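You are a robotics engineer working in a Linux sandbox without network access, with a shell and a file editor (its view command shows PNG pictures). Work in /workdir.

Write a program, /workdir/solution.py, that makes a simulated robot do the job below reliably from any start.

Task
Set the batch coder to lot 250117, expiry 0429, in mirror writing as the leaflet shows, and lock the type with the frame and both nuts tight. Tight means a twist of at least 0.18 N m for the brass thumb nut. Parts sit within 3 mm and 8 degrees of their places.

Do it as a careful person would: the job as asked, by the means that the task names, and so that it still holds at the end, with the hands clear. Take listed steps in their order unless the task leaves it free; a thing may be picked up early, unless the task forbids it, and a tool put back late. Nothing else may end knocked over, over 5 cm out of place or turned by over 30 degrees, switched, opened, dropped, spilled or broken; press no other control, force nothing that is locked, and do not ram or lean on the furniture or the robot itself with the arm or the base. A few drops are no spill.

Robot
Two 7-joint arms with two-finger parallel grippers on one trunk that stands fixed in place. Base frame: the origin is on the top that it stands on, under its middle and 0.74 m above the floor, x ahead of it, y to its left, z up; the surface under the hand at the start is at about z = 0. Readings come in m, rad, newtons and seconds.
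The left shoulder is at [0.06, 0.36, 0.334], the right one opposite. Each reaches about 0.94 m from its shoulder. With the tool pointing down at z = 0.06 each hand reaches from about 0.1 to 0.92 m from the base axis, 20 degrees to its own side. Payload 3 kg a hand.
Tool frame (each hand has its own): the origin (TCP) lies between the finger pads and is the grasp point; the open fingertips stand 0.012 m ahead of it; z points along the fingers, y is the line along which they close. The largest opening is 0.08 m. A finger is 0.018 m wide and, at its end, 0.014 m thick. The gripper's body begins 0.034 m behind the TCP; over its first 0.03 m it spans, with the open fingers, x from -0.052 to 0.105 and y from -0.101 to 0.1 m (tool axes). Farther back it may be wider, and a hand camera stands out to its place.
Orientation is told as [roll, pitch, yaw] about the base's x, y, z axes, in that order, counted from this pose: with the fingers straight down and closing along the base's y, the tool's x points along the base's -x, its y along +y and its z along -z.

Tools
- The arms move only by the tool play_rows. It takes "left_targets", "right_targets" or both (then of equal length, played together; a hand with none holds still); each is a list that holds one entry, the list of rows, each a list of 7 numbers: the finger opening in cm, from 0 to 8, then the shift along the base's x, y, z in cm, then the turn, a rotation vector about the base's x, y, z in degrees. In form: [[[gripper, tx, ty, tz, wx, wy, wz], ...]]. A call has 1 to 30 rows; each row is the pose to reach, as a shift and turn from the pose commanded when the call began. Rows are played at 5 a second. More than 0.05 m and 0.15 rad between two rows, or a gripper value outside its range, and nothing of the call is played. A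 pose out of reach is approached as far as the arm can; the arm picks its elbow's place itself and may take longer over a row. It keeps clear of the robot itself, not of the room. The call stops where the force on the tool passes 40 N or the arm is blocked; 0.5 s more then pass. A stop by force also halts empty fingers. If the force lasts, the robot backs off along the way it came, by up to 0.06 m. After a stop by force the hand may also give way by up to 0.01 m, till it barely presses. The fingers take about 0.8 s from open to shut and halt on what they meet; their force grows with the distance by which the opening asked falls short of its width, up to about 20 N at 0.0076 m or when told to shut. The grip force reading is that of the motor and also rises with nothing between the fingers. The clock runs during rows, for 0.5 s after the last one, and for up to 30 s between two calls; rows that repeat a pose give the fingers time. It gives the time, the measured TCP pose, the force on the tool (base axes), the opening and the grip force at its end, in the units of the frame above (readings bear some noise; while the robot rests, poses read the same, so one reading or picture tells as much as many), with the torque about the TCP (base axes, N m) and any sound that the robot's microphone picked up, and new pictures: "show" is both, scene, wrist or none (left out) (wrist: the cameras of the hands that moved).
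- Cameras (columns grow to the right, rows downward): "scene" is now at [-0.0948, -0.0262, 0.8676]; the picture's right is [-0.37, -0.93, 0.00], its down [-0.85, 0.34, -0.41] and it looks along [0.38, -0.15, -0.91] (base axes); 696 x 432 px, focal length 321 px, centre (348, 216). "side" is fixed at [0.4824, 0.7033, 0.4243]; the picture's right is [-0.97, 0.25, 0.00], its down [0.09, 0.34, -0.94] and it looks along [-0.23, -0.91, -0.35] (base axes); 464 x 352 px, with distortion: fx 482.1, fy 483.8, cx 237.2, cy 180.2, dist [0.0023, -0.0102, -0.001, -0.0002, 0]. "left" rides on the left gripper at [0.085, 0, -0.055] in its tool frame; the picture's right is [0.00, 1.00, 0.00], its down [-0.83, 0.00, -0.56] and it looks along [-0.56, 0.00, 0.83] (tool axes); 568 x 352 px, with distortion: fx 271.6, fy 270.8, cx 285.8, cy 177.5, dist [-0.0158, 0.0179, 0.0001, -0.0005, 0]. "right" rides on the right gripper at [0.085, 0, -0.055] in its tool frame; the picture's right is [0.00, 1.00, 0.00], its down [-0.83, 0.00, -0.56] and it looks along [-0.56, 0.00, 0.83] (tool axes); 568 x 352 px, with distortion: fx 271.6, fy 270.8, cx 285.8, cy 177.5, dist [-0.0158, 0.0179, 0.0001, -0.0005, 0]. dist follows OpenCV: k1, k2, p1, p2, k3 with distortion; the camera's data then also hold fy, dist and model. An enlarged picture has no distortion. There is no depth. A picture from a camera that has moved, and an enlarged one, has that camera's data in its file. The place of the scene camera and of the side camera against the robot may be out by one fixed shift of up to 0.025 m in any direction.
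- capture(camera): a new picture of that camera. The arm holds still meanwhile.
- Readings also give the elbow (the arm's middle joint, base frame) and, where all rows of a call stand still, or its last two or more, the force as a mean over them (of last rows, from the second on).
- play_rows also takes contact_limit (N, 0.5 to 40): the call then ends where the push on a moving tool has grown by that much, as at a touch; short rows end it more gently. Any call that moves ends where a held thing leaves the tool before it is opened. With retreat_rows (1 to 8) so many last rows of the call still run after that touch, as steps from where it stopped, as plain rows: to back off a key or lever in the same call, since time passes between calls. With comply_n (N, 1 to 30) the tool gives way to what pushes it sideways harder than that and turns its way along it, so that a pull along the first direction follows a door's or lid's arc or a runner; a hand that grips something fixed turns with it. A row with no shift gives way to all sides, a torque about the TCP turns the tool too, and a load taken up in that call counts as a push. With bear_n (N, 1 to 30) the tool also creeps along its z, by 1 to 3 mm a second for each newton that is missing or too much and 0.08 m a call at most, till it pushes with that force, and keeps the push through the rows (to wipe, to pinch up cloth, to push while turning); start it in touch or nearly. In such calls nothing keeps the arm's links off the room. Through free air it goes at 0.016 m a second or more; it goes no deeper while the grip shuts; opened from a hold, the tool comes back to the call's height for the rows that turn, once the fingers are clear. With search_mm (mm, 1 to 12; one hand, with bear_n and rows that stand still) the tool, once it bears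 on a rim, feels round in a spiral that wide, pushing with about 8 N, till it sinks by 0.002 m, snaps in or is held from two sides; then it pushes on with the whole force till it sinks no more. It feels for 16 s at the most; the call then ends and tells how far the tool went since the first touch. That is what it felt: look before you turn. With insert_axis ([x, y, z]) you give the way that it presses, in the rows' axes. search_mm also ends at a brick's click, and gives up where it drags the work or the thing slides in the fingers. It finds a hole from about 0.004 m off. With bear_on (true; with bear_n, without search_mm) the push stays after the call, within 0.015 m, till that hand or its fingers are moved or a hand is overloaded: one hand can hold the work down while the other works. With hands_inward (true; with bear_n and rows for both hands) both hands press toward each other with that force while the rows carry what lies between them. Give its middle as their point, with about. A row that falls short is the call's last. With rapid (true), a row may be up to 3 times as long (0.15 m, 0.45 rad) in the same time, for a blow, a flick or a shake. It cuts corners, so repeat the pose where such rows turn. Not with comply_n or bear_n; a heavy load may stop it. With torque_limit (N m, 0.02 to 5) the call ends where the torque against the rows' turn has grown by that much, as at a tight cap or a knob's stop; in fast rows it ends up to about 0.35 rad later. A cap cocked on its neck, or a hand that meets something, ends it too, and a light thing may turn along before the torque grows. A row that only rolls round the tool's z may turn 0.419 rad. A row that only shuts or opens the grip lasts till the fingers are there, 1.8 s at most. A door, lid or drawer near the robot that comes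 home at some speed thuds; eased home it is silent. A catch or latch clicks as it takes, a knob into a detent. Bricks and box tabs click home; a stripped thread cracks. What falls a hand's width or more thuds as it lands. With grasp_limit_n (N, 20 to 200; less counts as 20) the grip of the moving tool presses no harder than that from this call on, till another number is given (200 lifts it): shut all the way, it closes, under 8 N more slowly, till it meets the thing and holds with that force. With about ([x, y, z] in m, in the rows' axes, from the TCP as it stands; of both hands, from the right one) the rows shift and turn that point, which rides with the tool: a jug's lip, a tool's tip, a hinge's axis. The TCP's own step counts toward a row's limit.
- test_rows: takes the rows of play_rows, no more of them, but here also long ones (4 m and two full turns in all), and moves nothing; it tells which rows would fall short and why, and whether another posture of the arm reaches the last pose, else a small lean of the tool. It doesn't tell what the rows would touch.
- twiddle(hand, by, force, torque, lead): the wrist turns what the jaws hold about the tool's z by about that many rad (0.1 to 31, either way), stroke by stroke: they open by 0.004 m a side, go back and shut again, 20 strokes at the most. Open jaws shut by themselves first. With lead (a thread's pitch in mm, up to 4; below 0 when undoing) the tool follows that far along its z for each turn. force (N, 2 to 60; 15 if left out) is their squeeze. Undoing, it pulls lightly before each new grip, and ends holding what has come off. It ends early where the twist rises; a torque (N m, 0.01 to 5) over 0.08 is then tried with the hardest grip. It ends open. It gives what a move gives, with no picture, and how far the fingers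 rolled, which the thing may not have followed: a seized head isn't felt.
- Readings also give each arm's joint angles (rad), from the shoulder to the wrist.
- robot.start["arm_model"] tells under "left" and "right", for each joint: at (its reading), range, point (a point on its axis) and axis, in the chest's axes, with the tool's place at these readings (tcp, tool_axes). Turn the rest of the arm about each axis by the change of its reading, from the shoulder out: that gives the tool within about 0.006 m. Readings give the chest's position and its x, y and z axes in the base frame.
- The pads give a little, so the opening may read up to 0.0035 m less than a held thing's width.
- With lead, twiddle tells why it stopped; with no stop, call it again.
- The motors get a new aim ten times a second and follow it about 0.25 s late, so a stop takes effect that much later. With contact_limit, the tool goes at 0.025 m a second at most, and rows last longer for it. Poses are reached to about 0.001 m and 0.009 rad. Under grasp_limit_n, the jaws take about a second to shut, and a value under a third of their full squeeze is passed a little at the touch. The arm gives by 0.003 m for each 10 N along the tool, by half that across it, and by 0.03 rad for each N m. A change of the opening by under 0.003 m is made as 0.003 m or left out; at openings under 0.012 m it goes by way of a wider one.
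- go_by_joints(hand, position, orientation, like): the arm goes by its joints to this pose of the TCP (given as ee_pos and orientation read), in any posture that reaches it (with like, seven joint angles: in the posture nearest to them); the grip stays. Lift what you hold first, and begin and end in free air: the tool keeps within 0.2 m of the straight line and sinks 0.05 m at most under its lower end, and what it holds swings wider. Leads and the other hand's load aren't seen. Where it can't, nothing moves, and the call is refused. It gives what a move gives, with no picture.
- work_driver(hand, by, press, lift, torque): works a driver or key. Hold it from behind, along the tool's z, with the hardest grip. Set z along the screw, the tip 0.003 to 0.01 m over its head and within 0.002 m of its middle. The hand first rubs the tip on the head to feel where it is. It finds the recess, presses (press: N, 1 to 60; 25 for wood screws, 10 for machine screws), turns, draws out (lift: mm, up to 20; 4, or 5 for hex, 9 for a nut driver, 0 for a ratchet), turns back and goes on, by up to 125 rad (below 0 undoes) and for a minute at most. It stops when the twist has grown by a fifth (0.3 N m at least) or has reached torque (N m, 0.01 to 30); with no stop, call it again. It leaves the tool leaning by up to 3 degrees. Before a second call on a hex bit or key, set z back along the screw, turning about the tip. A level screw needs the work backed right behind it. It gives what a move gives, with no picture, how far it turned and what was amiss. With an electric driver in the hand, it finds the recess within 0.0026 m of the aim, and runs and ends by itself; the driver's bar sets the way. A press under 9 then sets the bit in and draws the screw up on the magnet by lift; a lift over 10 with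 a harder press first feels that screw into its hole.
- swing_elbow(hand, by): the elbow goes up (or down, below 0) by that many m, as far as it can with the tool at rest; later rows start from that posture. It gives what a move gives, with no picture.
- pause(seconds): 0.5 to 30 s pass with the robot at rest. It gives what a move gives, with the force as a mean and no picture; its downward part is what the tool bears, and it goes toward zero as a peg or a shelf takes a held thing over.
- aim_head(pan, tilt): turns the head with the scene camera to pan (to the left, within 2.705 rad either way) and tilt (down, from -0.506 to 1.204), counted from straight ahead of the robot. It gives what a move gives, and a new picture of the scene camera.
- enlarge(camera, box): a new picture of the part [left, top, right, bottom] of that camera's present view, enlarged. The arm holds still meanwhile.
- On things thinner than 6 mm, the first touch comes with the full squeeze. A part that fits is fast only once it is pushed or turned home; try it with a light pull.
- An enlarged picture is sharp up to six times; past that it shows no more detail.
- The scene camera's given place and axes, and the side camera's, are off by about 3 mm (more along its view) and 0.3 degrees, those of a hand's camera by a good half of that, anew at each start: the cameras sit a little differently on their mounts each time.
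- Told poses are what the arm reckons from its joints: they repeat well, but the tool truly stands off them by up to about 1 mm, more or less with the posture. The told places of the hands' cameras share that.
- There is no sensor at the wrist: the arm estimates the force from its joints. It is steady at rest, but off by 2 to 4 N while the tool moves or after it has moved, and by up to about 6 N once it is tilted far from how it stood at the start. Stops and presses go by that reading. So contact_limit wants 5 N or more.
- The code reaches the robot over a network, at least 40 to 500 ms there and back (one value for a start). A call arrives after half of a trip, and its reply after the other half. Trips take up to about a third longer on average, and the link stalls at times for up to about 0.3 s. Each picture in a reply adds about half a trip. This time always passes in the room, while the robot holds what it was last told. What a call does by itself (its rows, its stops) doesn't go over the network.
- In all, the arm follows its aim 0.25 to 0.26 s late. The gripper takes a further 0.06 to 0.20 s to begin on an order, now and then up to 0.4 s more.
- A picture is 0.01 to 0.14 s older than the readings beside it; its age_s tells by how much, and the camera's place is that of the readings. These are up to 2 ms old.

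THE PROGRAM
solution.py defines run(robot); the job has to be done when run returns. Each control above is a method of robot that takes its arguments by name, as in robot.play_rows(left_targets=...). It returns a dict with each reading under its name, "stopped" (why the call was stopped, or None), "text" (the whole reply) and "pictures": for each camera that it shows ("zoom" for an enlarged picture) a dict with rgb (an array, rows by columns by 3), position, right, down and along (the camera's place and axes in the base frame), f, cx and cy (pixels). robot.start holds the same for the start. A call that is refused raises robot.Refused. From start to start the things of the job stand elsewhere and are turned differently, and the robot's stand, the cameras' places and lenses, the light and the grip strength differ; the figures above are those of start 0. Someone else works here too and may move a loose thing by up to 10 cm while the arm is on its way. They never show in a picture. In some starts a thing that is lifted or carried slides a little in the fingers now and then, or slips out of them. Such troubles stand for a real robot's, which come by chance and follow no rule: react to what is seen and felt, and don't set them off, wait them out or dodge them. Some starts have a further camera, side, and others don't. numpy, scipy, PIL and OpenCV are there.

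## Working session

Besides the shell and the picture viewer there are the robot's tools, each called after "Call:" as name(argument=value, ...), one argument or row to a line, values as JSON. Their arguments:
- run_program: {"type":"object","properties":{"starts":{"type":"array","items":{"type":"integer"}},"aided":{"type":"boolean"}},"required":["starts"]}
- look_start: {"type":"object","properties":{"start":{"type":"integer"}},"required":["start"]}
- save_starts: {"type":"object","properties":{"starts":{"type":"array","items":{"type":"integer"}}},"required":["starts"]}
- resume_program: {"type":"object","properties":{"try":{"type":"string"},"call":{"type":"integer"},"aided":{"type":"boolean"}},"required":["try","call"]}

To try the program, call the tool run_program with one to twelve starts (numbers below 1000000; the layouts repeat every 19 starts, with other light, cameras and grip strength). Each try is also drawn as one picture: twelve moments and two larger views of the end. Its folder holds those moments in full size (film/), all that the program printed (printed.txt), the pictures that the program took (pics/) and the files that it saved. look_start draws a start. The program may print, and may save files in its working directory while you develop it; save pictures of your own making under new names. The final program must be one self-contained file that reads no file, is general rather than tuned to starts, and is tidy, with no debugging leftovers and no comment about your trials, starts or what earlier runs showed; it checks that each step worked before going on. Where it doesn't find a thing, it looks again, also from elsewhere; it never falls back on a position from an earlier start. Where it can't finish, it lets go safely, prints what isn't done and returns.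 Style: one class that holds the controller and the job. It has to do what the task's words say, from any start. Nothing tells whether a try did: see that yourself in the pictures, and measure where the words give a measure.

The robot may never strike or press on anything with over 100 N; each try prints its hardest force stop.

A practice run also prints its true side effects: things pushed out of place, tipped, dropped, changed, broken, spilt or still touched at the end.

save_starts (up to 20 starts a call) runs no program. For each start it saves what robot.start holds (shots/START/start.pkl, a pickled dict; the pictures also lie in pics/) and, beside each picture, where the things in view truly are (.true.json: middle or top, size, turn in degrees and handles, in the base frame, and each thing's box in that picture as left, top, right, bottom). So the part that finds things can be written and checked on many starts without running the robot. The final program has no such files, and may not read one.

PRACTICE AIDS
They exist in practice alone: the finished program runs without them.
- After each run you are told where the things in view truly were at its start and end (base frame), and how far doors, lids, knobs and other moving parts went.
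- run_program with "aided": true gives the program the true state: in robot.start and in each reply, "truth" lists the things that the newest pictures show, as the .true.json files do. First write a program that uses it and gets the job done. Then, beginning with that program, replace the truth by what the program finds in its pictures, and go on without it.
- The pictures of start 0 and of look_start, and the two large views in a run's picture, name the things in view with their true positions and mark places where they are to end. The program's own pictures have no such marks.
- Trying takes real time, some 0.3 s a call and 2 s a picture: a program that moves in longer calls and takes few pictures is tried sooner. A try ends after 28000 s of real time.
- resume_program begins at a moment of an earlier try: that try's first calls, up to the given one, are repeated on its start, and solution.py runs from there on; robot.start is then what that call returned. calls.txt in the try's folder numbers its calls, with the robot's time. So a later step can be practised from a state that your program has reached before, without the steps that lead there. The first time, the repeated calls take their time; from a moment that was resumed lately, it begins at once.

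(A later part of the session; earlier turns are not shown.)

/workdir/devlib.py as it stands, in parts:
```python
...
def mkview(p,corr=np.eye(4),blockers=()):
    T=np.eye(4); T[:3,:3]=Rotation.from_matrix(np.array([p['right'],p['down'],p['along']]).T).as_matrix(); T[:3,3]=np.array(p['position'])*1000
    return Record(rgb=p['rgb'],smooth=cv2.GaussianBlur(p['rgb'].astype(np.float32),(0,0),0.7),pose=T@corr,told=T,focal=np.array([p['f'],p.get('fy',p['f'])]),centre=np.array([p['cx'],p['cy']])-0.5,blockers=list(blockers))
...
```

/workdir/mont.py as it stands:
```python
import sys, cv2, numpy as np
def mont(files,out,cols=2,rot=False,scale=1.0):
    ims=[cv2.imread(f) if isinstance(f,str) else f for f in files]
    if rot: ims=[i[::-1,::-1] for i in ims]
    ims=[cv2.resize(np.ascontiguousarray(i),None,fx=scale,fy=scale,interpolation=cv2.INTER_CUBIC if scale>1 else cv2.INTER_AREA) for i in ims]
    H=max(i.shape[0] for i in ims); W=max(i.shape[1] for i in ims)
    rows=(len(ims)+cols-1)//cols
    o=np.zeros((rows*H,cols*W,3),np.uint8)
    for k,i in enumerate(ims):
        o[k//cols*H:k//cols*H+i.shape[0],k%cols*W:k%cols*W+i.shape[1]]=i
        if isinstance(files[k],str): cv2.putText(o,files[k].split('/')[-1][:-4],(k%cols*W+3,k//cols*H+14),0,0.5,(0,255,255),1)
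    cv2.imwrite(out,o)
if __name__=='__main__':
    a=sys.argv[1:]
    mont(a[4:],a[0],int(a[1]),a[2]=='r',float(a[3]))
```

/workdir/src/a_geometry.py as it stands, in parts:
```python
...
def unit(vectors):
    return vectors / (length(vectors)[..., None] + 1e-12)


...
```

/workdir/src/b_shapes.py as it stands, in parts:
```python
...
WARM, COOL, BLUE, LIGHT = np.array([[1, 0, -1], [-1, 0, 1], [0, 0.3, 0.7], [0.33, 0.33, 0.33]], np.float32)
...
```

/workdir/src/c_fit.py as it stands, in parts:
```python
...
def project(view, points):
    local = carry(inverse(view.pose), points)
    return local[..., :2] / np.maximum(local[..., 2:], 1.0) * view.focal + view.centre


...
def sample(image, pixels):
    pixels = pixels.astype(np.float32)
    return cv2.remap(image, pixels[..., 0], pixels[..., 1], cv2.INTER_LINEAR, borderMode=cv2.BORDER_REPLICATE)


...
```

Call:
run_program(
  starts=[0,1,2,6,8,9,13,15,16,17],
  aided=true,
)

```text
start 0: the program ran to its end; ended at 8 s after 20 calls; force stops 0; side effects: none; picture: runs/014_start0/film.png
truly, at the start (base frame, m): blue type holder middle [0.306, -0.02, 0.029], turned 87.0 degrees; figure zero type middle [0.449, 0.174, 0.021], turned -8.0 degrees; figure zero type middle [0.345, 0.145, 0.021], turned -84.0 degrees; figure one type middle [0.488, 0.006, 0.021], turned -5.0 degrees; figure one type middle [0.183, 0.104, 0.007], turned -80.0 degrees; figure two type middle [0.21, 0.221, 0.021], turned -161.0 degrees; figure two type middle [0.278, -0.183, 0.021], turned 131.0 degrees; figure four type middle [0.479, -0.212, 0.021], turned 154.0 degrees; figure five type middle [0.493, -0.306, 0.021], turned 12.0 degrees; figure seven type middle [0.218, -0.399, 0.021], turned 36.0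 degrees; figure nine type middle [0.188, -0.282, 0.007], turned 95.0 degrees; locking frame middle [0.435, -0.07, 0.019], turned -90.0 degrees; brass thumb nut middle [0.409, -0.192, 0.014], turned 134.0 degrees; brass thumb nut middle [0.4, -0.284, 0.014], turned 171.0 degrees; coder leaflet middle [0.616, -0.075, 0.133], turned -91.0 degrees; figure eight type middle [0.285, -0.285, 0.021], turned -93.0 degrees
truly, at the end (base frame, m): blue type holder middle [0.306, -0.02, 0.029], turned 87.0 degrees; figure zero type middle [0.449, 0.174, 0.021], turned -8.0 degrees; figure zero type middle [0.345, 0.145, 0.021], turned -84.0 degrees; figure one type middle [0.488, 0.006, 0.021], turned -5.0 degrees; figure one type middle [0.183, 0.104, 0.007], turned -80.0 degrees; figure two type middle [0.21, 0.221, 0.021], turned -161.0 degrees; figure two type middle [0.278, -0.183, 0.021], turned 131.0 degrees; figure four type middle [0.479, -0.212, 0.021], turned 154.0 degrees; figure five type middle [0.493, -0.306, 0.021], turned 12.0 degrees; figure seven type middle [0.218, -0.399, 0.021], turned 36.0 degrees; figure nine type middle [0.188, -0.282, 0.007], turned 95.0 degrees; locking frame middle [0.435, -0.07, 0.019], turned -90.0 degrees; brass thumb nut middle [0.409, -0.192, 0.014], turned 134.0 degrees; brass thumb nut middle [0.4, -0.284, 0.014], turned 171.0 degrees; figure three type middle [0.345, -0.239, 0.021], turned -88.0 degrees; figure eight type middle [0.285, -0.285, 0.021], turned -93.0 degrees

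start 1: the program ran to its end; ended at 10 s after 21 calls; force stops 0; side effects: none; picture: runs/014_start1/film.png
truly, at the start (base frame, m): blue type holder middle [0.27, 0.08, 0.029], turned -90.0 degrees; figure zero type middle [0.351, 0.388, 0.021], turned 101.0 degrees; figure zero type middle [0.464, 0.102, 0.007], turned 5.0 degrees; figure one type middle [0.463, 0.235, 0.007], turned 177.0 degrees; figure one type middle [0.177, 0.357, 0.021], turned -26.0 degrees; figure two type middle [0.187, 0.18, 0.021], turned 87.0 degrees; figure two type middle [0.16, 0.13, 0.021], turned -82.0 degrees; figure four type middle [0.377, -0.045, 0.021], turned -72.0 degrees; figure five type middle [0.287, -0.269, 0.007], turned 41.0 degrees; figure seven type middle [0.183, 0.021, 0.021], turned -94.0 degrees; figure nine type middle [0.159, -0.07, 0.021], turned 113.0 degrees; locking frame middle [0.385, 0.08, 0.019], turned -90.0 degrees; brass thumb nut middle [0.359, 0.227, 0.014], turned 138.0 degrees; brass thumb nut middle [0.408, 0.193, 0.014], turned 86.0 degrees; coder leaflet middle [0.575, 0.08, 0.133], turned -90.0 degrees; coder work board middle [0.3, 0.08, 0.008], turned -90.0 degrees
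truly, at the end (base frame, m): blue type holder middle [0.27, 0.08, 0.029], turned -90.0 degrees; figure zero type middle [0.351, 0.388, 0.021], turned 101.0 degrees; figure zero type middle [0.464, 0.102, 0.007], turned 5.0 degrees; figure one type middle [0.463, 0.235, 0.007], turned 177.0 degrees; figure one type middle [0.177, 0.357, 0.021], turned -26.0 degrees; figure two type middle [0.187, 0.18, 0.021], turned 87.0 degrees; figure two type middle [0.16, 0.13, 0.021], turned -82.0 degrees; figure four type middle [0.377, -0.045, 0.021], turned -72.0 degrees; figure five type middle [0.287, -0.269, 0.007], turned 41.0 degrees; figure seven type middle [0.183, 0.021, 0.021], turned -94.0 degrees; figure nine type middle [0.159, -0.07, 0.021], turned 113.0 degrees; locking frame middle [0.385, 0.08, 0.019], turned -90.0 degrees; brass thumb nut middle [0.359, 0.227, 0.014], turned 138.0 degrees; brass thumb nut middle [0.408, 0.193, 0.014], turned 86.0 degrees; figure eight type middle [0.235, -0.135, 0.021], turned -93.0 degrees; figure three type middle [0.295, -0.089, 0.021], turned -88.0 degrees

start 2: the program ran to its end; ended at 13 s after 21 calls; force stops 0; side effects: none; picture: runs/014_start2/film.png
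truly, at the start (base frame, m): blue type holder middle [0.32, 0.08, 0.029], turned -90.0 degrees; figure zero type middle [0.322, 0.391, 0.021], turned 41.0 degrees; figure zero type middle [0.466, 0.209, 0.021], turned 120.0 degrees; figure one type middle [0.337, 0.203, 0.021], turned -138.0 degrees; figure one type middle [0.217, 0.362, 0.021], turned 13.0 degrees; figure two type middle [0.214, 0.235, 0.021], turned -64.0 degrees; figure two type middle [0.278, 0.434, 0.007], turned -139.0 degrees; figure four type middle [0.475, -0.092, 0.021], turned 112.0 degrees; figure five type middle [0.431, -0.213, 0.021], turned -64.0 degrees; figure seven type middle [0.14, -0.187, 0.013], turned 82.0 degrees; figure nine type middle [0.161, 0.067, 0.007], turned -24.0 degrees; locking frame middle [0.435, 0.08, 0.019], turned -90.0 degrees; brass thumb nut middle [0.411, 0.274, 0.014], turned -54.0 degrees; brass thumb nut middle [0.35, -0.13, 0.014], turned -95.0 degrees; coder leaflet middle [0.625, 0.08, 0.133], turned -90.0 degrees; coder work board middle [0.35, 0.08, 0.008], turned -90.0 degrees
truly, at the end (base frame, m): blue type holder middle [0.32, 0.08, 0.029], turned -90.0 degrees; figure zero type middle [0.322, 0.391, 0.021], turned 41.0 degrees; figure zero type middle [0.466, 0.209, 0.021], turned 120.0 degrees; figure one type middle [0.337, 0.203, 0.021], turned -138.0 degrees; figure one type middle [0.217, 0.362, 0.021], turned 13.0 degrees; figure two type middle [0.214, 0.235, 0.021], turned -64.0 degrees; figure two type middle [0.278, 0.434, 0.007], turned -139.0 degrees; figure four type middle [0.475, -0.092, 0.021], turned 112.0 degrees; figure five type middle [0.431, -0.213, 0.021], turned -64.0 degrees; figure seven type middle [0.14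, -0.187, 0.013], turned 82.0 degrees; figure nine type middle [0.161, 0.067, 0.007], turned -24.0 degrees; locking frame middle [0.435, 0.08, 0.019], turned -90.0 degrees; brass thumb nut middle [0.411, 0.274, 0.014], turned -54.0 degrees; brass thumb nut middle [0.35, -0.13, 0.014], turned -95.0 degrees; figure eight type middle [0.285, -0.135, 0.021], turned -93.0 degrees; figure three type middle [0.345, -0.089, 0.021], turned -88.0 degrees

start 6: the program ran to its end; ended at 7 s after 20 calls; force stops 0; side effects: none; picture: runs/014_start6/film.png
truly, at the start (base frame, m): blue type holder middle [0.32, 0.08, 0.029], turned -90.0 degrees; figure zero type middle [0.41, 0.366, 0.021], turned -178.0 degrees; figure zero type middle [0.514, 0.067, 0.007], turned 129.0 degrees; figure one type middle [0.463, 0.189, 0.021], turned 112.0 degrees; figure one type middle [0.206, 0.278, 0.021], turned -76.0 degrees; figure two type middle [0.224, 0.376, 0.021], turned 43.0 degrees; figure two type middle [0.235, 0.091, 0.021], turned -142.0 degrees; figure four type middle [0.392, -0.045, 0.021], turned -148.0 degrees; figure five type middle [0.306, -0.245, 0.021], turned 3.0 degrees; figure seven type middle [0.219, -0.176, 0.021], turned 59.0 degrees; figure nine type middle [0.272, -0.037, 0.021], turned 125.0 degrees; locking frame middle [0.435, 0.08, 0.019], turned -90.0 degrees; brass thumb nut middle [0.497, 0.141, 0.014], turned 162.0 degrees; brass thumb nut middle [0.455, -0.134, 0.014], turned -40.0 degrees; coder leaflet middle [0.625, 0.08, 0.133], turned -90.0 degrees; figure three type middle [0.345, -0.089, 0.021], turned -88.0 degrees
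truly, at the end (base frame, m): blue type holder middle [0.32, 0.08, 0.029], turned -90.0 degrees; figure zero type middle [0.41, 0.366, 0.021], turned -178.0 degrees; figure zero type middle [0.514, 0.067, 0.007], turned 129.0 degrees; figure one type middle [0.463, 0.189, 0.021], turned 112.0 degrees; figure one type middle [0.206, 0.278, 0.021], turned -76.0 degrees; figure two type middle [0.224, 0.376, 0.021], turned 43.0 degrees; figure two type middle [0.235, 0.091, 0.021], turned -142.0 degrees; figure four type middle [0.392, -0.045, 0.021], turned -148.0 degrees; figure five type middle [0.306, -0.245, 0.021], turned 3.0 degrees; figure seven type middle [0.219, -0.176, 0.021], turned 59.0 degrees; figure nine type middle [0.272, -0.037, 0.021], turned 125.0 degrees; locking frame middle [0.435, 0.08, 0.019], turned -90.0 degrees; brass thumb nut middle [0.497, 0.141, 0.014], turned 162.0 degrees; brass thumb nut middle [0.455, -0.134, 0.014], turned -40.0 degrees; figure eight type middle [0.285, -0.135, 0.021], turned -93.0 degrees; figure three type middle [0.345, -0.089, 0.021], turned -88.0 degrees

start 8: the program ran to its end; ended at 7 s after 21 calls; force stops 0; side effects: none; picture: runs/014_start8/film.png
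truly, at the start (base frame, m): blue type holder middle [0.32, 0.08, 0.029], turned -90.0 degrees; figure zero type middle [0.308, 0.394, 0.021], turned 93.0 degrees; figure zero type middle [0.397, 0.207, 0.021], turned -176.0 degrees; figure one type middle [0.499, 0.112, 0.021], turned 41.0 degrees; figure one type middle [0.175, 0.156, 0.01], turned -86.0 degrees; figure two type middle [0.245, 0.024, 0.021], turned 124.0 degrees; figure two type middle [0.211, 0.224, 0.021], turned -146.0 degrees; figure four type middle [0.49, -0.094, 0.021], turned -71.0 degrees; figure five type middle [0.334, -0.147, 0.021], turned -6.0 degrees; figure seven type middle [0.264, -0.279, 0.007], turned 179.0 degrees; figure nine type middle [0.207, -0.022, 0.021], turned -73.0 degrees; locking frame middle [0.435, 0.08, 0.019], turned -90.0 degrees; brass thumb nut middle [0.463, 0.191, 0.014], turned 93.0 degrees; brass thumb nut middle [0.424, -0.05, 0.014], turned -77.0 degrees; coder leaflet middle [0.625, 0.08, 0.133], turned -90.0 degrees; figure three type middle [0.345, -0.089, 0.021], turned -88.0 degrees
truly, at the end (base frame, m): blue type holder middle [0.32, 0.08, 0.029], turned -90.0 degrees; figure zero type middle [0.308, 0.394, 0.021], turned 93.0 degrees; figure zero type middle [0.397, 0.207, 0.021], turned -176.0 degrees; figure one type middle [0.499, 0.112, 0.021], turned 41.0 degrees; figure one type middle [0.175, 0.156, 0.01], turned -86.0 degrees; figure two type middle [0.245, 0.024, 0.021], turned 124.0 degrees; figure two type middle [0.211, 0.224, 0.021], turned -146.0 degrees; figure four type middle [0.49, -0.094, 0.021], turned -71.0 degrees; figure five type middle [0.334, -0.147, 0.021], turned -6.0 degrees; figure seven type middle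 [0.264, -0.279, 0.007], turned 179.0 degrees; figure nine type middle [0.207, -0.022, 0.021], turned -73.0 degrees; locking frame middle [0.435, 0.08, 0.019], turned -90.0 degrees; brass thumb nut middle [0.463, 0.191, 0.014], turned 93.0 degrees; brass thumb nut middle [0.424, -0.05, 0.014], turned -77.0 degrees; figure eight type middle [0.285, -0.135, 0.021], turned -93.0 degrees; figure three type middle [0.345, -0.089, 0.021], turned -88.0 degrees

start 9: the program ran to its end; ended at 8 s after 22 calls; force stops 0; side effects: none; picture: runs/014_start9/film.png
truly, at the start (base frame, m): blue type holder middle [0.32, -0.12, 0.029], turned -90.0 degrees; figure zero type middle [0.465, 0.111, 0.021], turned -10.0 degrees; figure zero type middle [0.498, -0.005, 0.021], turned -60.0 degrees; figure one type middle [0.444, -0.233, 0.021], turned -5.0 degrees; figure one type middle [0.29, 0.231, 0.007], turned -144.0 degrees; figure two type middle [0.212, 0.116, 0.021], turned 13.0 degrees; figure two type middle [0.205, 0.18, 0.021], turned -76.0 degrees; figure four type middle [0.516, -0.169, 0.01], turned -88.0 degrees; figure five type middle [0.46, -0.352, 0.021], turned -84.0 degrees; figure seven type middle [0.255, -0.244, 0.021], turned 95.0 degrees; figure nine type middle [0.187, -0.335, 0.007], turned -1.0 degrees; locking frame middle [0.435, -0.12, 0.019], turned -90.0 degrees; brass thumb nut middle [0.368, 0.062, 0.014], turned 115.0 degrees; brass thumb nut middle [0.412, -0.3, 0.014], turned -166.0 degrees; coder leaflet middle [0.625, -0.12, 0.133], turned -90.0 degrees; figure three type middle [0.345, -0.289, 0.021], turned -88.0 degrees
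truly, at the end (base frame, m): blue type holder middle [0.32, -0.12, 0.029], turned -90.0 degrees; figure zero type middle [0.465, 0.111, 0.021], turned -10.0 degrees; figure zero type middle [0.498, -0.005, 0.021], turned -60.0 degrees; figure one type middle [0.444, -0.233, 0.021], turned -5.0 degrees; figure one type middle [0.29, 0.231, 0.007], turned -144.0 degrees; figure two type middle [0.212, 0.116, 0.021], turned 13.0 degrees; figure two type middle [0.205, 0.18, 0.021], turned -76.0 degrees; figure four type middle [0.516, -0.169, 0.01], turned -88.0 degrees; figure five type middle [0.46, -0.352, 0.021], turned -84.0 degrees; figure seven type middle [0.255, -0.244, 0.021], turned 95.0 degrees; figure nine type middle [0.187, -0.335, 0.007], turned -1.0 degrees; locking frame middle [0.435, -0.12, 0.019], turned -90.0 degrees; brass thumb nut middle [0.368, 0.062, 0.014], turned 115.0 degrees; brass thumb nut middle [0.412, -0.3, 0.014], turned -166.0 degrees; figure three type middle [0.345, -0.289, 0.021], turned -88.0 degrees; figure eight type middle [0.285, -0.335, 0.021], turned -93.0 degrees

start 13: the program ran to its end; ended at 12 s after 20 calls; force stops 0; side effects: none; picture: runs/014_start13/film.png
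truly, at the start (base frame, m): blue type holder middle [0.308, 0.13, 0.029], turned -108.0 degrees; figure zero type middle [0.479, 0.365, 0.021], turned -84.0 degrees; figure zero type middle [0.475, 0.232, 0.021], turned -168.0 degrees; figure one type middle [0.354, 0.005, 0.021], turned -134.0 degrees; figure one type middle [0.212, 0.314, 0.021], turned 113.0 degrees; figure two type middle [0.227, 0.354, 0.021], turned 138.0 degrees; figure two type middle [0.215, 0.191, 0.021], turned -11.0 degrees; figure four type middle [0.403, -0.097, 0.021], turned -67.0 degrees; figure five type middle [0.45, -0.154, 0.021], turned -17.0 degrees; figure seven type middle [0.262, -0.212, 0.021], turned -180.0 degrees; figure nine type middle [0.23, -0.191, 0.021], turned -115.0 degrees; locking frame middle [0.433, 0.103, 0.019], turned -90.0 degrees; brass thumb nut middle [0.396, 0.284, 0.014], turned 47.0 degrees; brass thumb nut middle [0.48, -0.081, 0.014], turned 177.0 degrees; coder leaflet middle [0.621, 0.099, 0.133], turned -89.0 degrees; figure three type middle [0.344, -0.067, 0.021], turned -88.0 degrees
truly, at the end (base frame, m): blue type holder middle [0.308, 0.13, 0.029], turned -108.0 degrees; figure zero type middle [0.479, 0.365, 0.021], turned -84.0 degrees; figure zero type middle [0.475, 0.232, 0.021], turned -168.0 degrees; figure one type middle [0.354, 0.005, 0.021], turned -134.0 degrees; figure one type middle [0.212, 0.314, 0.021], turned 113.0 degrees; figure two type middle [0.227, 0.354, 0.021], turned 138.0 degrees; figure two type middle [0.215, 0.191, 0.021], turned -11.0 degrees; figure four type middle [0.403, -0.097, 0.021], turned -67.0 degrees; figure five type middle [0.45, -0.154, 0.021], turned -17.0 degrees; figure seven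 type middle [0.262, -0.212, 0.021], turned -180.0 degrees; figure nine type middle [0.23, -0.191, 0.021], turned -115.0 degrees; locking frame middle [0.433, 0.103, 0.019], turned -90.0 degrees; brass thumb nut middle [0.396, 0.284, 0.014], turned 47.0 degrees; brass thumb nut middle [0.48, -0.081, 0.014], turned 177.0 degrees; figure eight type middle [0.285, -0.113, 0.021], turned -93.0 degrees; coder work board middle [0.348, 0.102, 0.008], turned -90.0 degrees

start 15: the program ran to its end; ended at 6 s after 20 calls; force stops 0; side effects: none; picture: runs/014_start15/film.png
truly, at the start (base frame, m): blue type holder middle [0.317, -0.048, 0.029], turned 98.0 degrees; figure zero type middle [0.345, 0.287, 0.021], turned -105.0 degrees; figure zero type middle [0.439, 0.198, 0.021], turned 27.0 degrees; figure one type middle [0.368, 0.172, 0.021], turned -174.0 degrees; figure one type middle [0.301, 0.206, 0.021], turned -159.0 degrees; figure two type middle [0.207, -0.034, 0.021], turned 159.0 degrees; figure two type middle [0.219, 0.061, 0.021], turned -42.0 degrees; figure four type middle [0.478, -0.185, 0.021], turned -34.0 degrees; figure five type middle [0.421, -0.281, 0.021], turned -128.0 degrees; figure seven type middle [0.23, -0.281, 0.021], turned -60.0 degrees; figure nine type middle [0.213, -0.132, 0.021], turned 3.0 degrees; locking frame middle [0.435, -0.02, 0.019], turned -90.0 degrees; brass thumb nut middle [0.342, 0.079, 0.014], turned -156.0 degrees; brass thumb nut middle [0.496, -0.029, 0.014], turned 159.0 degrees; coder leaflet middle [0.625, -0.02, 0.133], turned -90.0 degrees; figure three type middle [0.345, -0.189, 0.021], turned -88.0 degrees
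truly, at the end (base frame, m): blue type holder middle [0.317, -0.048, 0.029], turned 98.0 degrees; figure zero type middle [0.345, 0.287, 0.021], turned -105.0 degrees; figure zero type middle [0.439, 0.198, 0.021], turned 27.0 degrees; figure one type middle [0.368, 0.172, 0.021], turned -174.0 degrees; figure one type middle [0.301, 0.206, 0.021], turned -159.0 degrees; figure two type middle [0.207, -0.034, 0.021], turned 159.0 degrees; figure two type middle [0.219, 0.061, 0.021], turned -42.0 degrees; figure four type middle [0.478, -0.185, 0.021], turned -34.0 degrees; figure five type middle [0.421, -0.281, 0.021], turned -128.0 degrees; figure seven type middle [0.23, -0.281, 0.021], turned -60.0 degrees; figure nine type middle [0.213, -0.132, 0.021], turned 3.0 degrees; locking frame middle [0.435, -0.02, 0.019], turned -90.0 degrees; brass thumb nut middle [0.342, 0.079, 0.014], turned -156.0 degrees; brass thumb nut middle [0.496, -0.029, 0.014], turned 159.0 degrees; figure three type middle [0.345, -0.189, 0.021], turned -88.0 degrees; figure eight type middle [0.285, -0.235, 0.021], turned -93.0 degrees

start 16: the program ran to its end; ended at 10 s after 20 calls; force stops 0; side effects: none; picture: runs/014_start16/film.png
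truly, at the start (base frame, m): blue type holder middle [0.32, -0.07, 0.029], turned -90.0 degrees; figure zero type middle [0.484, 0.188, 0.021], turned 64.0 degrees; figure zero type middle [0.405, 0.044, 0.021], turned 88.0 degrees; figure one type middle [0.347, 0.134, 0.021], turned -81.0 degrees; figure one type middle [0.099, 0.135, 0.013], turned -129.0 degrees; figure two type middle [0.206, -0.135, 0.021], turned 20.0 degrees; figure two type middle [0.286, 0.044, 0.021], turned 126.0 degrees; figure four type middle [0.397, -0.194, 0.021], turned 133.0 degrees; figure five type middle [0.391, -0.372, 0.021], turned 68.0 degrees; figure seven type middle [0.217, -0.38, 0.021], turned 61.0 degrees; figure nine type middle [0.183, -0.191, 0.007], turned 102.0 degrees; locking frame middle [0.435, -0.07, 0.019], turned -90.0 degrees; brass thumb nut middle [0.468, 0.111, 0.014], turned -5.0 degrees; brass thumb nut middle [0.472, -0.24, 0.014], turned -123.0 degrees; coder leaflet middle [0.616, -0.168, 0.133], turned -91.0 degrees; figure three type middle [0.345, -0.239, 0.021], turned -88.0 degrees
truly, at the end (base frame, m): blue type holder middle [0.32, -0.07, 0.029], turned -90.0 degrees; figure zero type middle [0.484, 0.188, 0.021], turned 64.0 degrees; figure zero type middle [0.405, 0.044, 0.021], turned 88.0 degrees; figure one type middle [0.347, 0.134, 0.021], turned -81.0 degrees; figure one type middle [0.099, 0.135, 0.013], turned -129.0 degrees; figure two type middle [0.206, -0.135, 0.021], turned 20.0 degrees; figure two type middle [0.286, 0.044, 0.021], turned 126.0 degrees; figure four type middle [0.397, -0.194, 0.021], turned 133.0 degrees; figure five type middle [0.391, -0.372, 0.021], turned 68.0 degrees; figure seven type middle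 [0.217, -0.38, 0.021], turned 61.0 degrees; figure nine type middle [0.183, -0.191, 0.007], turned 102.0 degrees; locking frame middle [0.435, -0.07, 0.019], turned -90.0 degrees; brass thumb nut middle [0.468, 0.111, 0.014], turned -5.0 degrees; brass thumb nut middle [0.472, -0.24, 0.014], turned -123.0 degrees; figure three type middle [0.345, -0.239, 0.021], turned -88.0 degrees; figure eight type middle [0.285, -0.285, 0.021], turned -93.0 degrees

start 17: the program ran to its end; ended at 6 s after 21 calls; force stops 0; side effects: none; picture: runs/014_start17/film.png
truly, at the start (base frame, m): blue type holder middle [0.27, 0.03, 0.029], turned -90.0 degrees; figure zero type middle [0.385, 0.313, 0.021], turned 125.0 degrees; figure zero type middle [0.337, 0.057, 0.021], turned -178.0 degrees; figure one type middle [0.428, 0.222, 0.021], turned 27.0 degrees; figure one type middle [0.243, 0.355, 0.021], turned 166.0 degrees; figure two type middle [0.167, -0.004, 0.021], turned 90.0 degrees; figure two type middle [0.167, 0.244, 0.021], turned -139.0 degrees; figure four type middle [0.295, -0.185, 0.021], turned -98.0 degrees; figure five type middle [0.401, -0.205, 0.021], turned -10.0 degrees; figure seven type middle [0.194, 0.066, 0.021], turned -178.0 degrees; figure nine type middle [0.109, 0.072, 0.01], turned 92.0 degrees; locking frame middle [0.385, 0.03, 0.019], turned -90.0 degrees; brass thumb nut middle [0.316, 0.202, 0.014], turned -96.0 degrees; brass thumb nut middle [0.449, -0.157, 0.014], turned -3.0 degrees; coder leaflet middle [0.575, 0.03, 0.133], turned -90.0 degrees; coder work board middle [0.3, 0.03, 0.008], turned -90.0 degrees
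truly, at the end (base frame, m): blue type holder middle [0.27, 0.03, 0.029], turned -90.0 degrees; figure zero type middle [0.385, 0.313, 0.021], turned 125.0 degrees; figure zero type middle [0.337, 0.057, 0.021], turned -178.0 degrees; figure one type middle [0.428, 0.222, 0.021], turned 27.0 degrees; figure one type middle [0.243, 0.355, 0.021], turned 166.0 degrees; figure two type middle [0.167, -0.004, 0.021], turned 90.0 degrees; figure two type middle [0.167, 0.244, 0.021], turned -139.0 degrees; figure four type middle [0.295, -0.185, 0.021], turned -98.0 degrees; figure five type middle [0.401, -0.205, 0.021], turned -10.0 degrees; figure seven type middle [0.194, 0.066, 0.021], turned -178.0 degrees; figure nine type middle [0.109, 0.072, 0.01], turned 92.0 degrees; locking frame middle [0.385, 0.03, 0.019], turned -90.0 degrees; brass thumb nut middle [0.316, 0.202, 0.014], turned -96.0 degrees; brass thumb nut middle [0.449, -0.157, 0.014], turned -3.0 degrees; figure three type middle [0.295, -0.139, 0.021], turned -88.0 degrees; figure eight type middle [0.235, -0.185, 0.021], turned -93.0 degrees
```

```bash
cd /workdir; cat runs/014_start1/log.txt | cut -c1-150; python3 - <<'EOF'
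import pickle,cv2,numpy as np
from mont import mont
ims=[]
for s in (1,16,9):
    L=pickle.load(open(f'runs/014_start{s}/log.pkl','rb'))['log']
    W={(l['tag'],l['hand']):l['pic']['rgb'][::-1,::-1,::-1] for l in L if l['tag']!='zoom'}
    ims+=[W['A','left'],W['B','left'],W['B','right']]
mont(ims,'v/a.png',3,False,1.0)
EOF
```

```text
 3.4 left [429.8 171.1 280.1] [ 0.   24.81  0.11] F [0.5, 1.1, -0.7] T [-0.14, 0.07, -0.06] w 0.0801 0.0  
[-0.065, -0.106, 0.454, 2.278, 0.206, 1.37, 0.297] [0.1019, 0.3271, 0.656]
 3.4 right [ 430.  -169.2  279.4] [ 0.34 24.98  0.23] F [0.2, 1.0, 1.5] T [0.0, -0.01, -0.11] w 0.0801 0.1  
[0.45, -0.091, -0.049, 2.278, 0.169, 1.363, 0.33] [0.11, -0.341, 0.656]
 7.9 left [340.4 228.8 269.4] [ 0.11 38.27  0.  ] F [0.3, -0.4, -0.5] T [0.1, -0.03, -0.07] w 0.0801 0.1  
[-0.08, -0.25, 0.382, 2.473, 0.25, 1.56, 0.171] [0.0591, 0.3291, 0.659]
 7.9 right [ 340.4 -229.6  270.8] [-0.23 37.82  0.  ] F [0.1, 2.2, 2.2] T [-0.07, -0.08, -0.11] w 0.0801 0.0  
[0.405, -0.241, -0.091, 2.482, 0.173, 1.534, 0.26] [0.067, -0.3649, 0.661]
```

View /workdir/v/a.png

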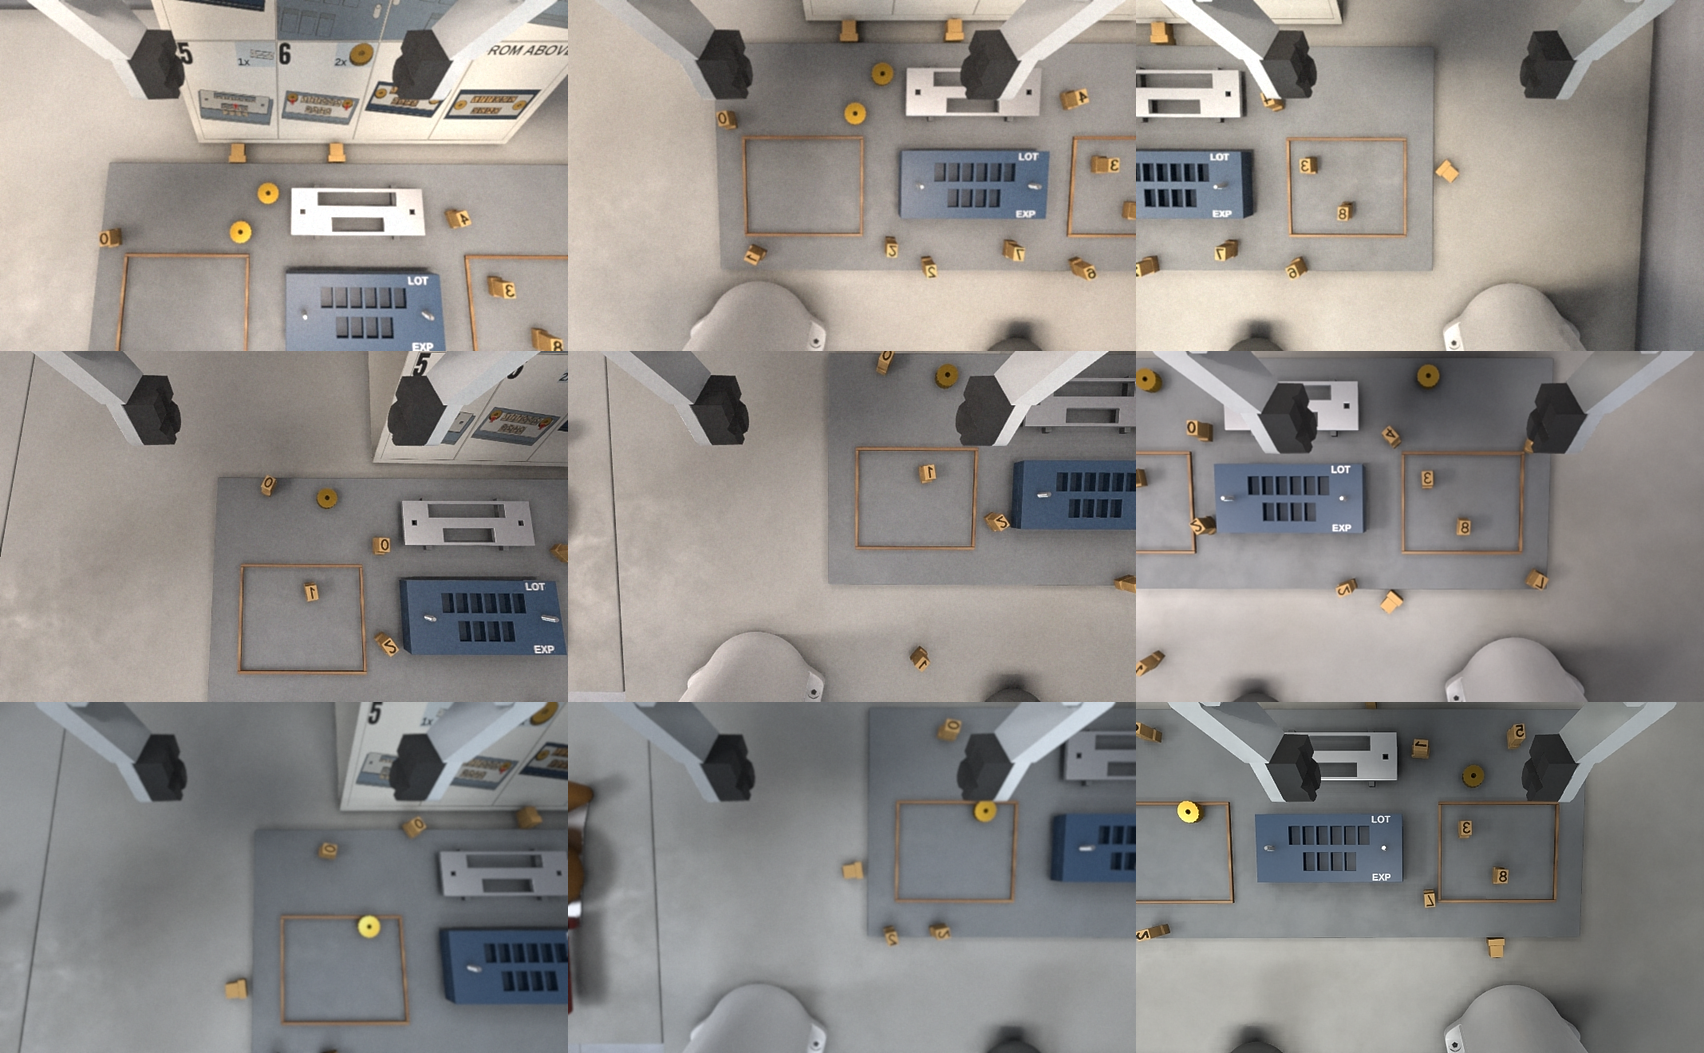

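```bash
cd /workdir; cat > /tmp/o1.py <<'EOF'
import sys; sys.path.insert(0,'/workdir')
from devlib import *
from scipy.signal import find_peaks
def load(s):
    D_=pickle.load(open(f'runs/014_start{s}/log.pkl','rb'))
    return {(l['tag'],l['hand']):mkview(l['pic']) for l in D_['log'] if l['tag']!='zoom'},D_['truth']
def prof(v,a,b,col,n=400):
    P=np.linspace(a,b,n); acc=0
    d=np.cross(Z,unit(P[-1]-P[0]))
    for o in np.linspace(-15,15,11): acc=acc+sample(v.smooth,project(v,(P+o*d)[None]))[0]@col
    return P,acc/11
for s,(bx,by) in ((2,(350,80)),(6,(350,80)),(8,(350,80)),(15,(350,-20)),(1,(300,80)),(17,(300,30))):
    W,T=load(s); out=[]
    for h,sg in (('left',1),('right',-1)):
        v=W['B',h]
        P,p=prof(v,np.array([bx-140,by+sg*205,13.]),np.array([bx+70,by+sg*205,13.]),WARM)
        k=find_peaks(p,prominence=14)[0]; xs=P[k,0]-bx
        P,p=prof(v,np.array([bx-40,by+sg*100,13.]),np.array([bx-40,by+sg*320,13.]),WARM)
        k=find_peaks(p,prominence=14)[0]; out+=[xs.round(1),(P[k,1]-by).round(1)]
    L=[t for t in T if 'leaflet' in t['name']][0]
    v=W['A','left']; P,p=prof(v,np.array([bx+135,by-80,0.]),np.array([bx+215,by-80,0.]),LIGHT,81)
    print(s,*out); print('   leaflet edge',L['centre'][0]*1000-96.5-bx,L['size'],L['foot_top_z'],p.round().astype(int)[10:70])
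EOF
python3 /tmp/o1.py
python3 - <<'EOF'
import sys; sys.path.insert(0,'/workdir')
from devlib import *
from mont import mont
ims=[]
for s in (1,9,6):
    L=pickle.load(open(f'runs/014_start{s}/log.pkl','rb'))['log']
    for l in L:
        if l['tag']=='zoom' and l['thing']['tilt']>3 and len(ims)<12: ims.append(l['pic']['rgb'][::-1,::-1,::-1]); print(s,l['thing']['name'],l['thing']['centre'],l['thing']['yaw'],l['thing']['tilt'])
mont(ims,'v/a.png',4,False,.7)
EOF
```

```text
2 [-98.9  30. ] [139.1 293.5] [-100.   -73.7    4.2   28.4] [-139.7 -293. ]
   leaflet edge 178.5 [0.42, 0.193, 0.265] [0.0, 0.265] [123 123 123 122 122 121 118 116 114 116 118 120 123 126 128 131 133 134 136 137 137 138 137 136 134 133 131 130 128 126 122 118 113 109 109 114 128 149 166 174 175 174
 174 174 175 178 179 181 183 185 187 183 167 143 110  85  67  63  60  59]
6 [-98.4  30. ] [139.7 293. ] [-99.5 -61.1  26.8] [-141.9 -293.5]
   leaflet edge 178.5 [0.42, 0.193, 0.265] [0.0, 0.265] [114 114 114 114 114 113 112 110 108 109 111 113 114 116 118 121 123 124 126 127 128 128 127 126 125 123 122 121 119 117 114 111 108 106 105 105 117 131 149 155 158 158
 156 155 155 159 163 165 167 168 168 156 137 104  78  58  53  52  53  53]
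8 [-100.5   29.5] [136.9 291.3] [-99.5 -60.5 -18.9  27.9] [-142.5 -294.1]
   leaflet edge 178.5 [0.42, 0.193, 0.265] [0.0, 0.265] [137 137 137 137 137 136 134 128 126 126 129 132 135 137 139 142 145 148 150 152 152 150 149 148 147 147 147 147 146 144 141 138 134 131 128 129 137 158 176 189 191 191
 189 184 185 189 193 194 194 193 186 173 150 133 121 120 119 119 117 116]
15 [-98.9 -50.   30. ] [139.1 226.8 294.6] [-97.4 -70.5  30. ] [-139.7 -293.5]
   leaflet edge 178.5 [0.42, 0.193, 0.265] [0.0, 0.265] [108 108 108 108 108 107 107 103  99  97  98 100 102 103 104 105 107 109 111 113 114 113 111 110 109 109 108 108 107 105 104 102 100  97  94  93  93 108 125 140 146 148
 146 136 127 136 144 150 150 150 151 151 152 153 155 156 158 159 160 160]
1 [-99.5  29.5] [134.2 288.6] [-97.9 -62.6  29.5] [-139.7 -292.4]
   leaflet edge 178.5 [0.42, 0.193, 0.265] [0.0, 0.265] [170 170 170 167 161 157 157 164 169 173 174 176 179 183 185 187 187 187 187 187 187 187 187 186 184 182 180 178 175 171 166 161 159 163 178 197 215 220 218 209 209 213
 223 228 230 231 231 233 234 236 237 238 238 238 239 239 239 239 239 238]
17 [-97.4  32.1] [137.5 293. ] [-96.8 -61.1 -10.5  30. ] [-138.  -290.2]
   leaflet edge 178.5 [0.42, 0.193, 0.265] [0.0, 0.265] [ 96  97  97  97  97  96  94  91  88  90  92  95  96  98 100 102 104 106 107 109 110 111 111 110 109 107 106 105 105 103 101  98  96  93  92  93  96 104 118 129 137 140
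 142 143 144 145 146 147 148 148 149 150 150 151 152 153 154 155 156 156]
1 figure zero type [0.464, 0.102, 0.007] 5.0 90
1 figure one type [0.463, 0.235, 0.007] 177.0 90
1 figure five type [0.287, -0.269, 0.007] 41.0 90
1 figure five type [0.287, -0.269, 0.007] 41.0 90
9 figure one type [0.29, 0.231, 0.007] -144.0 90
9 brass thumb nut [0.368, 0.062, 0.014] 115.0 7
9 figure four type [0.516, -0.169, 0.01] -88.0 98
9 figure one type [0.29, 0.231, 0.007] -144.0 90
9 brass thumb nut [0.368, 0.062, 0.014] 115.0 7
9 figure nine type [0.187, -0.335, 0.007] -1.0 90
6 figure zero type [0.514, 0.067, 0.007] 129.0 90
```

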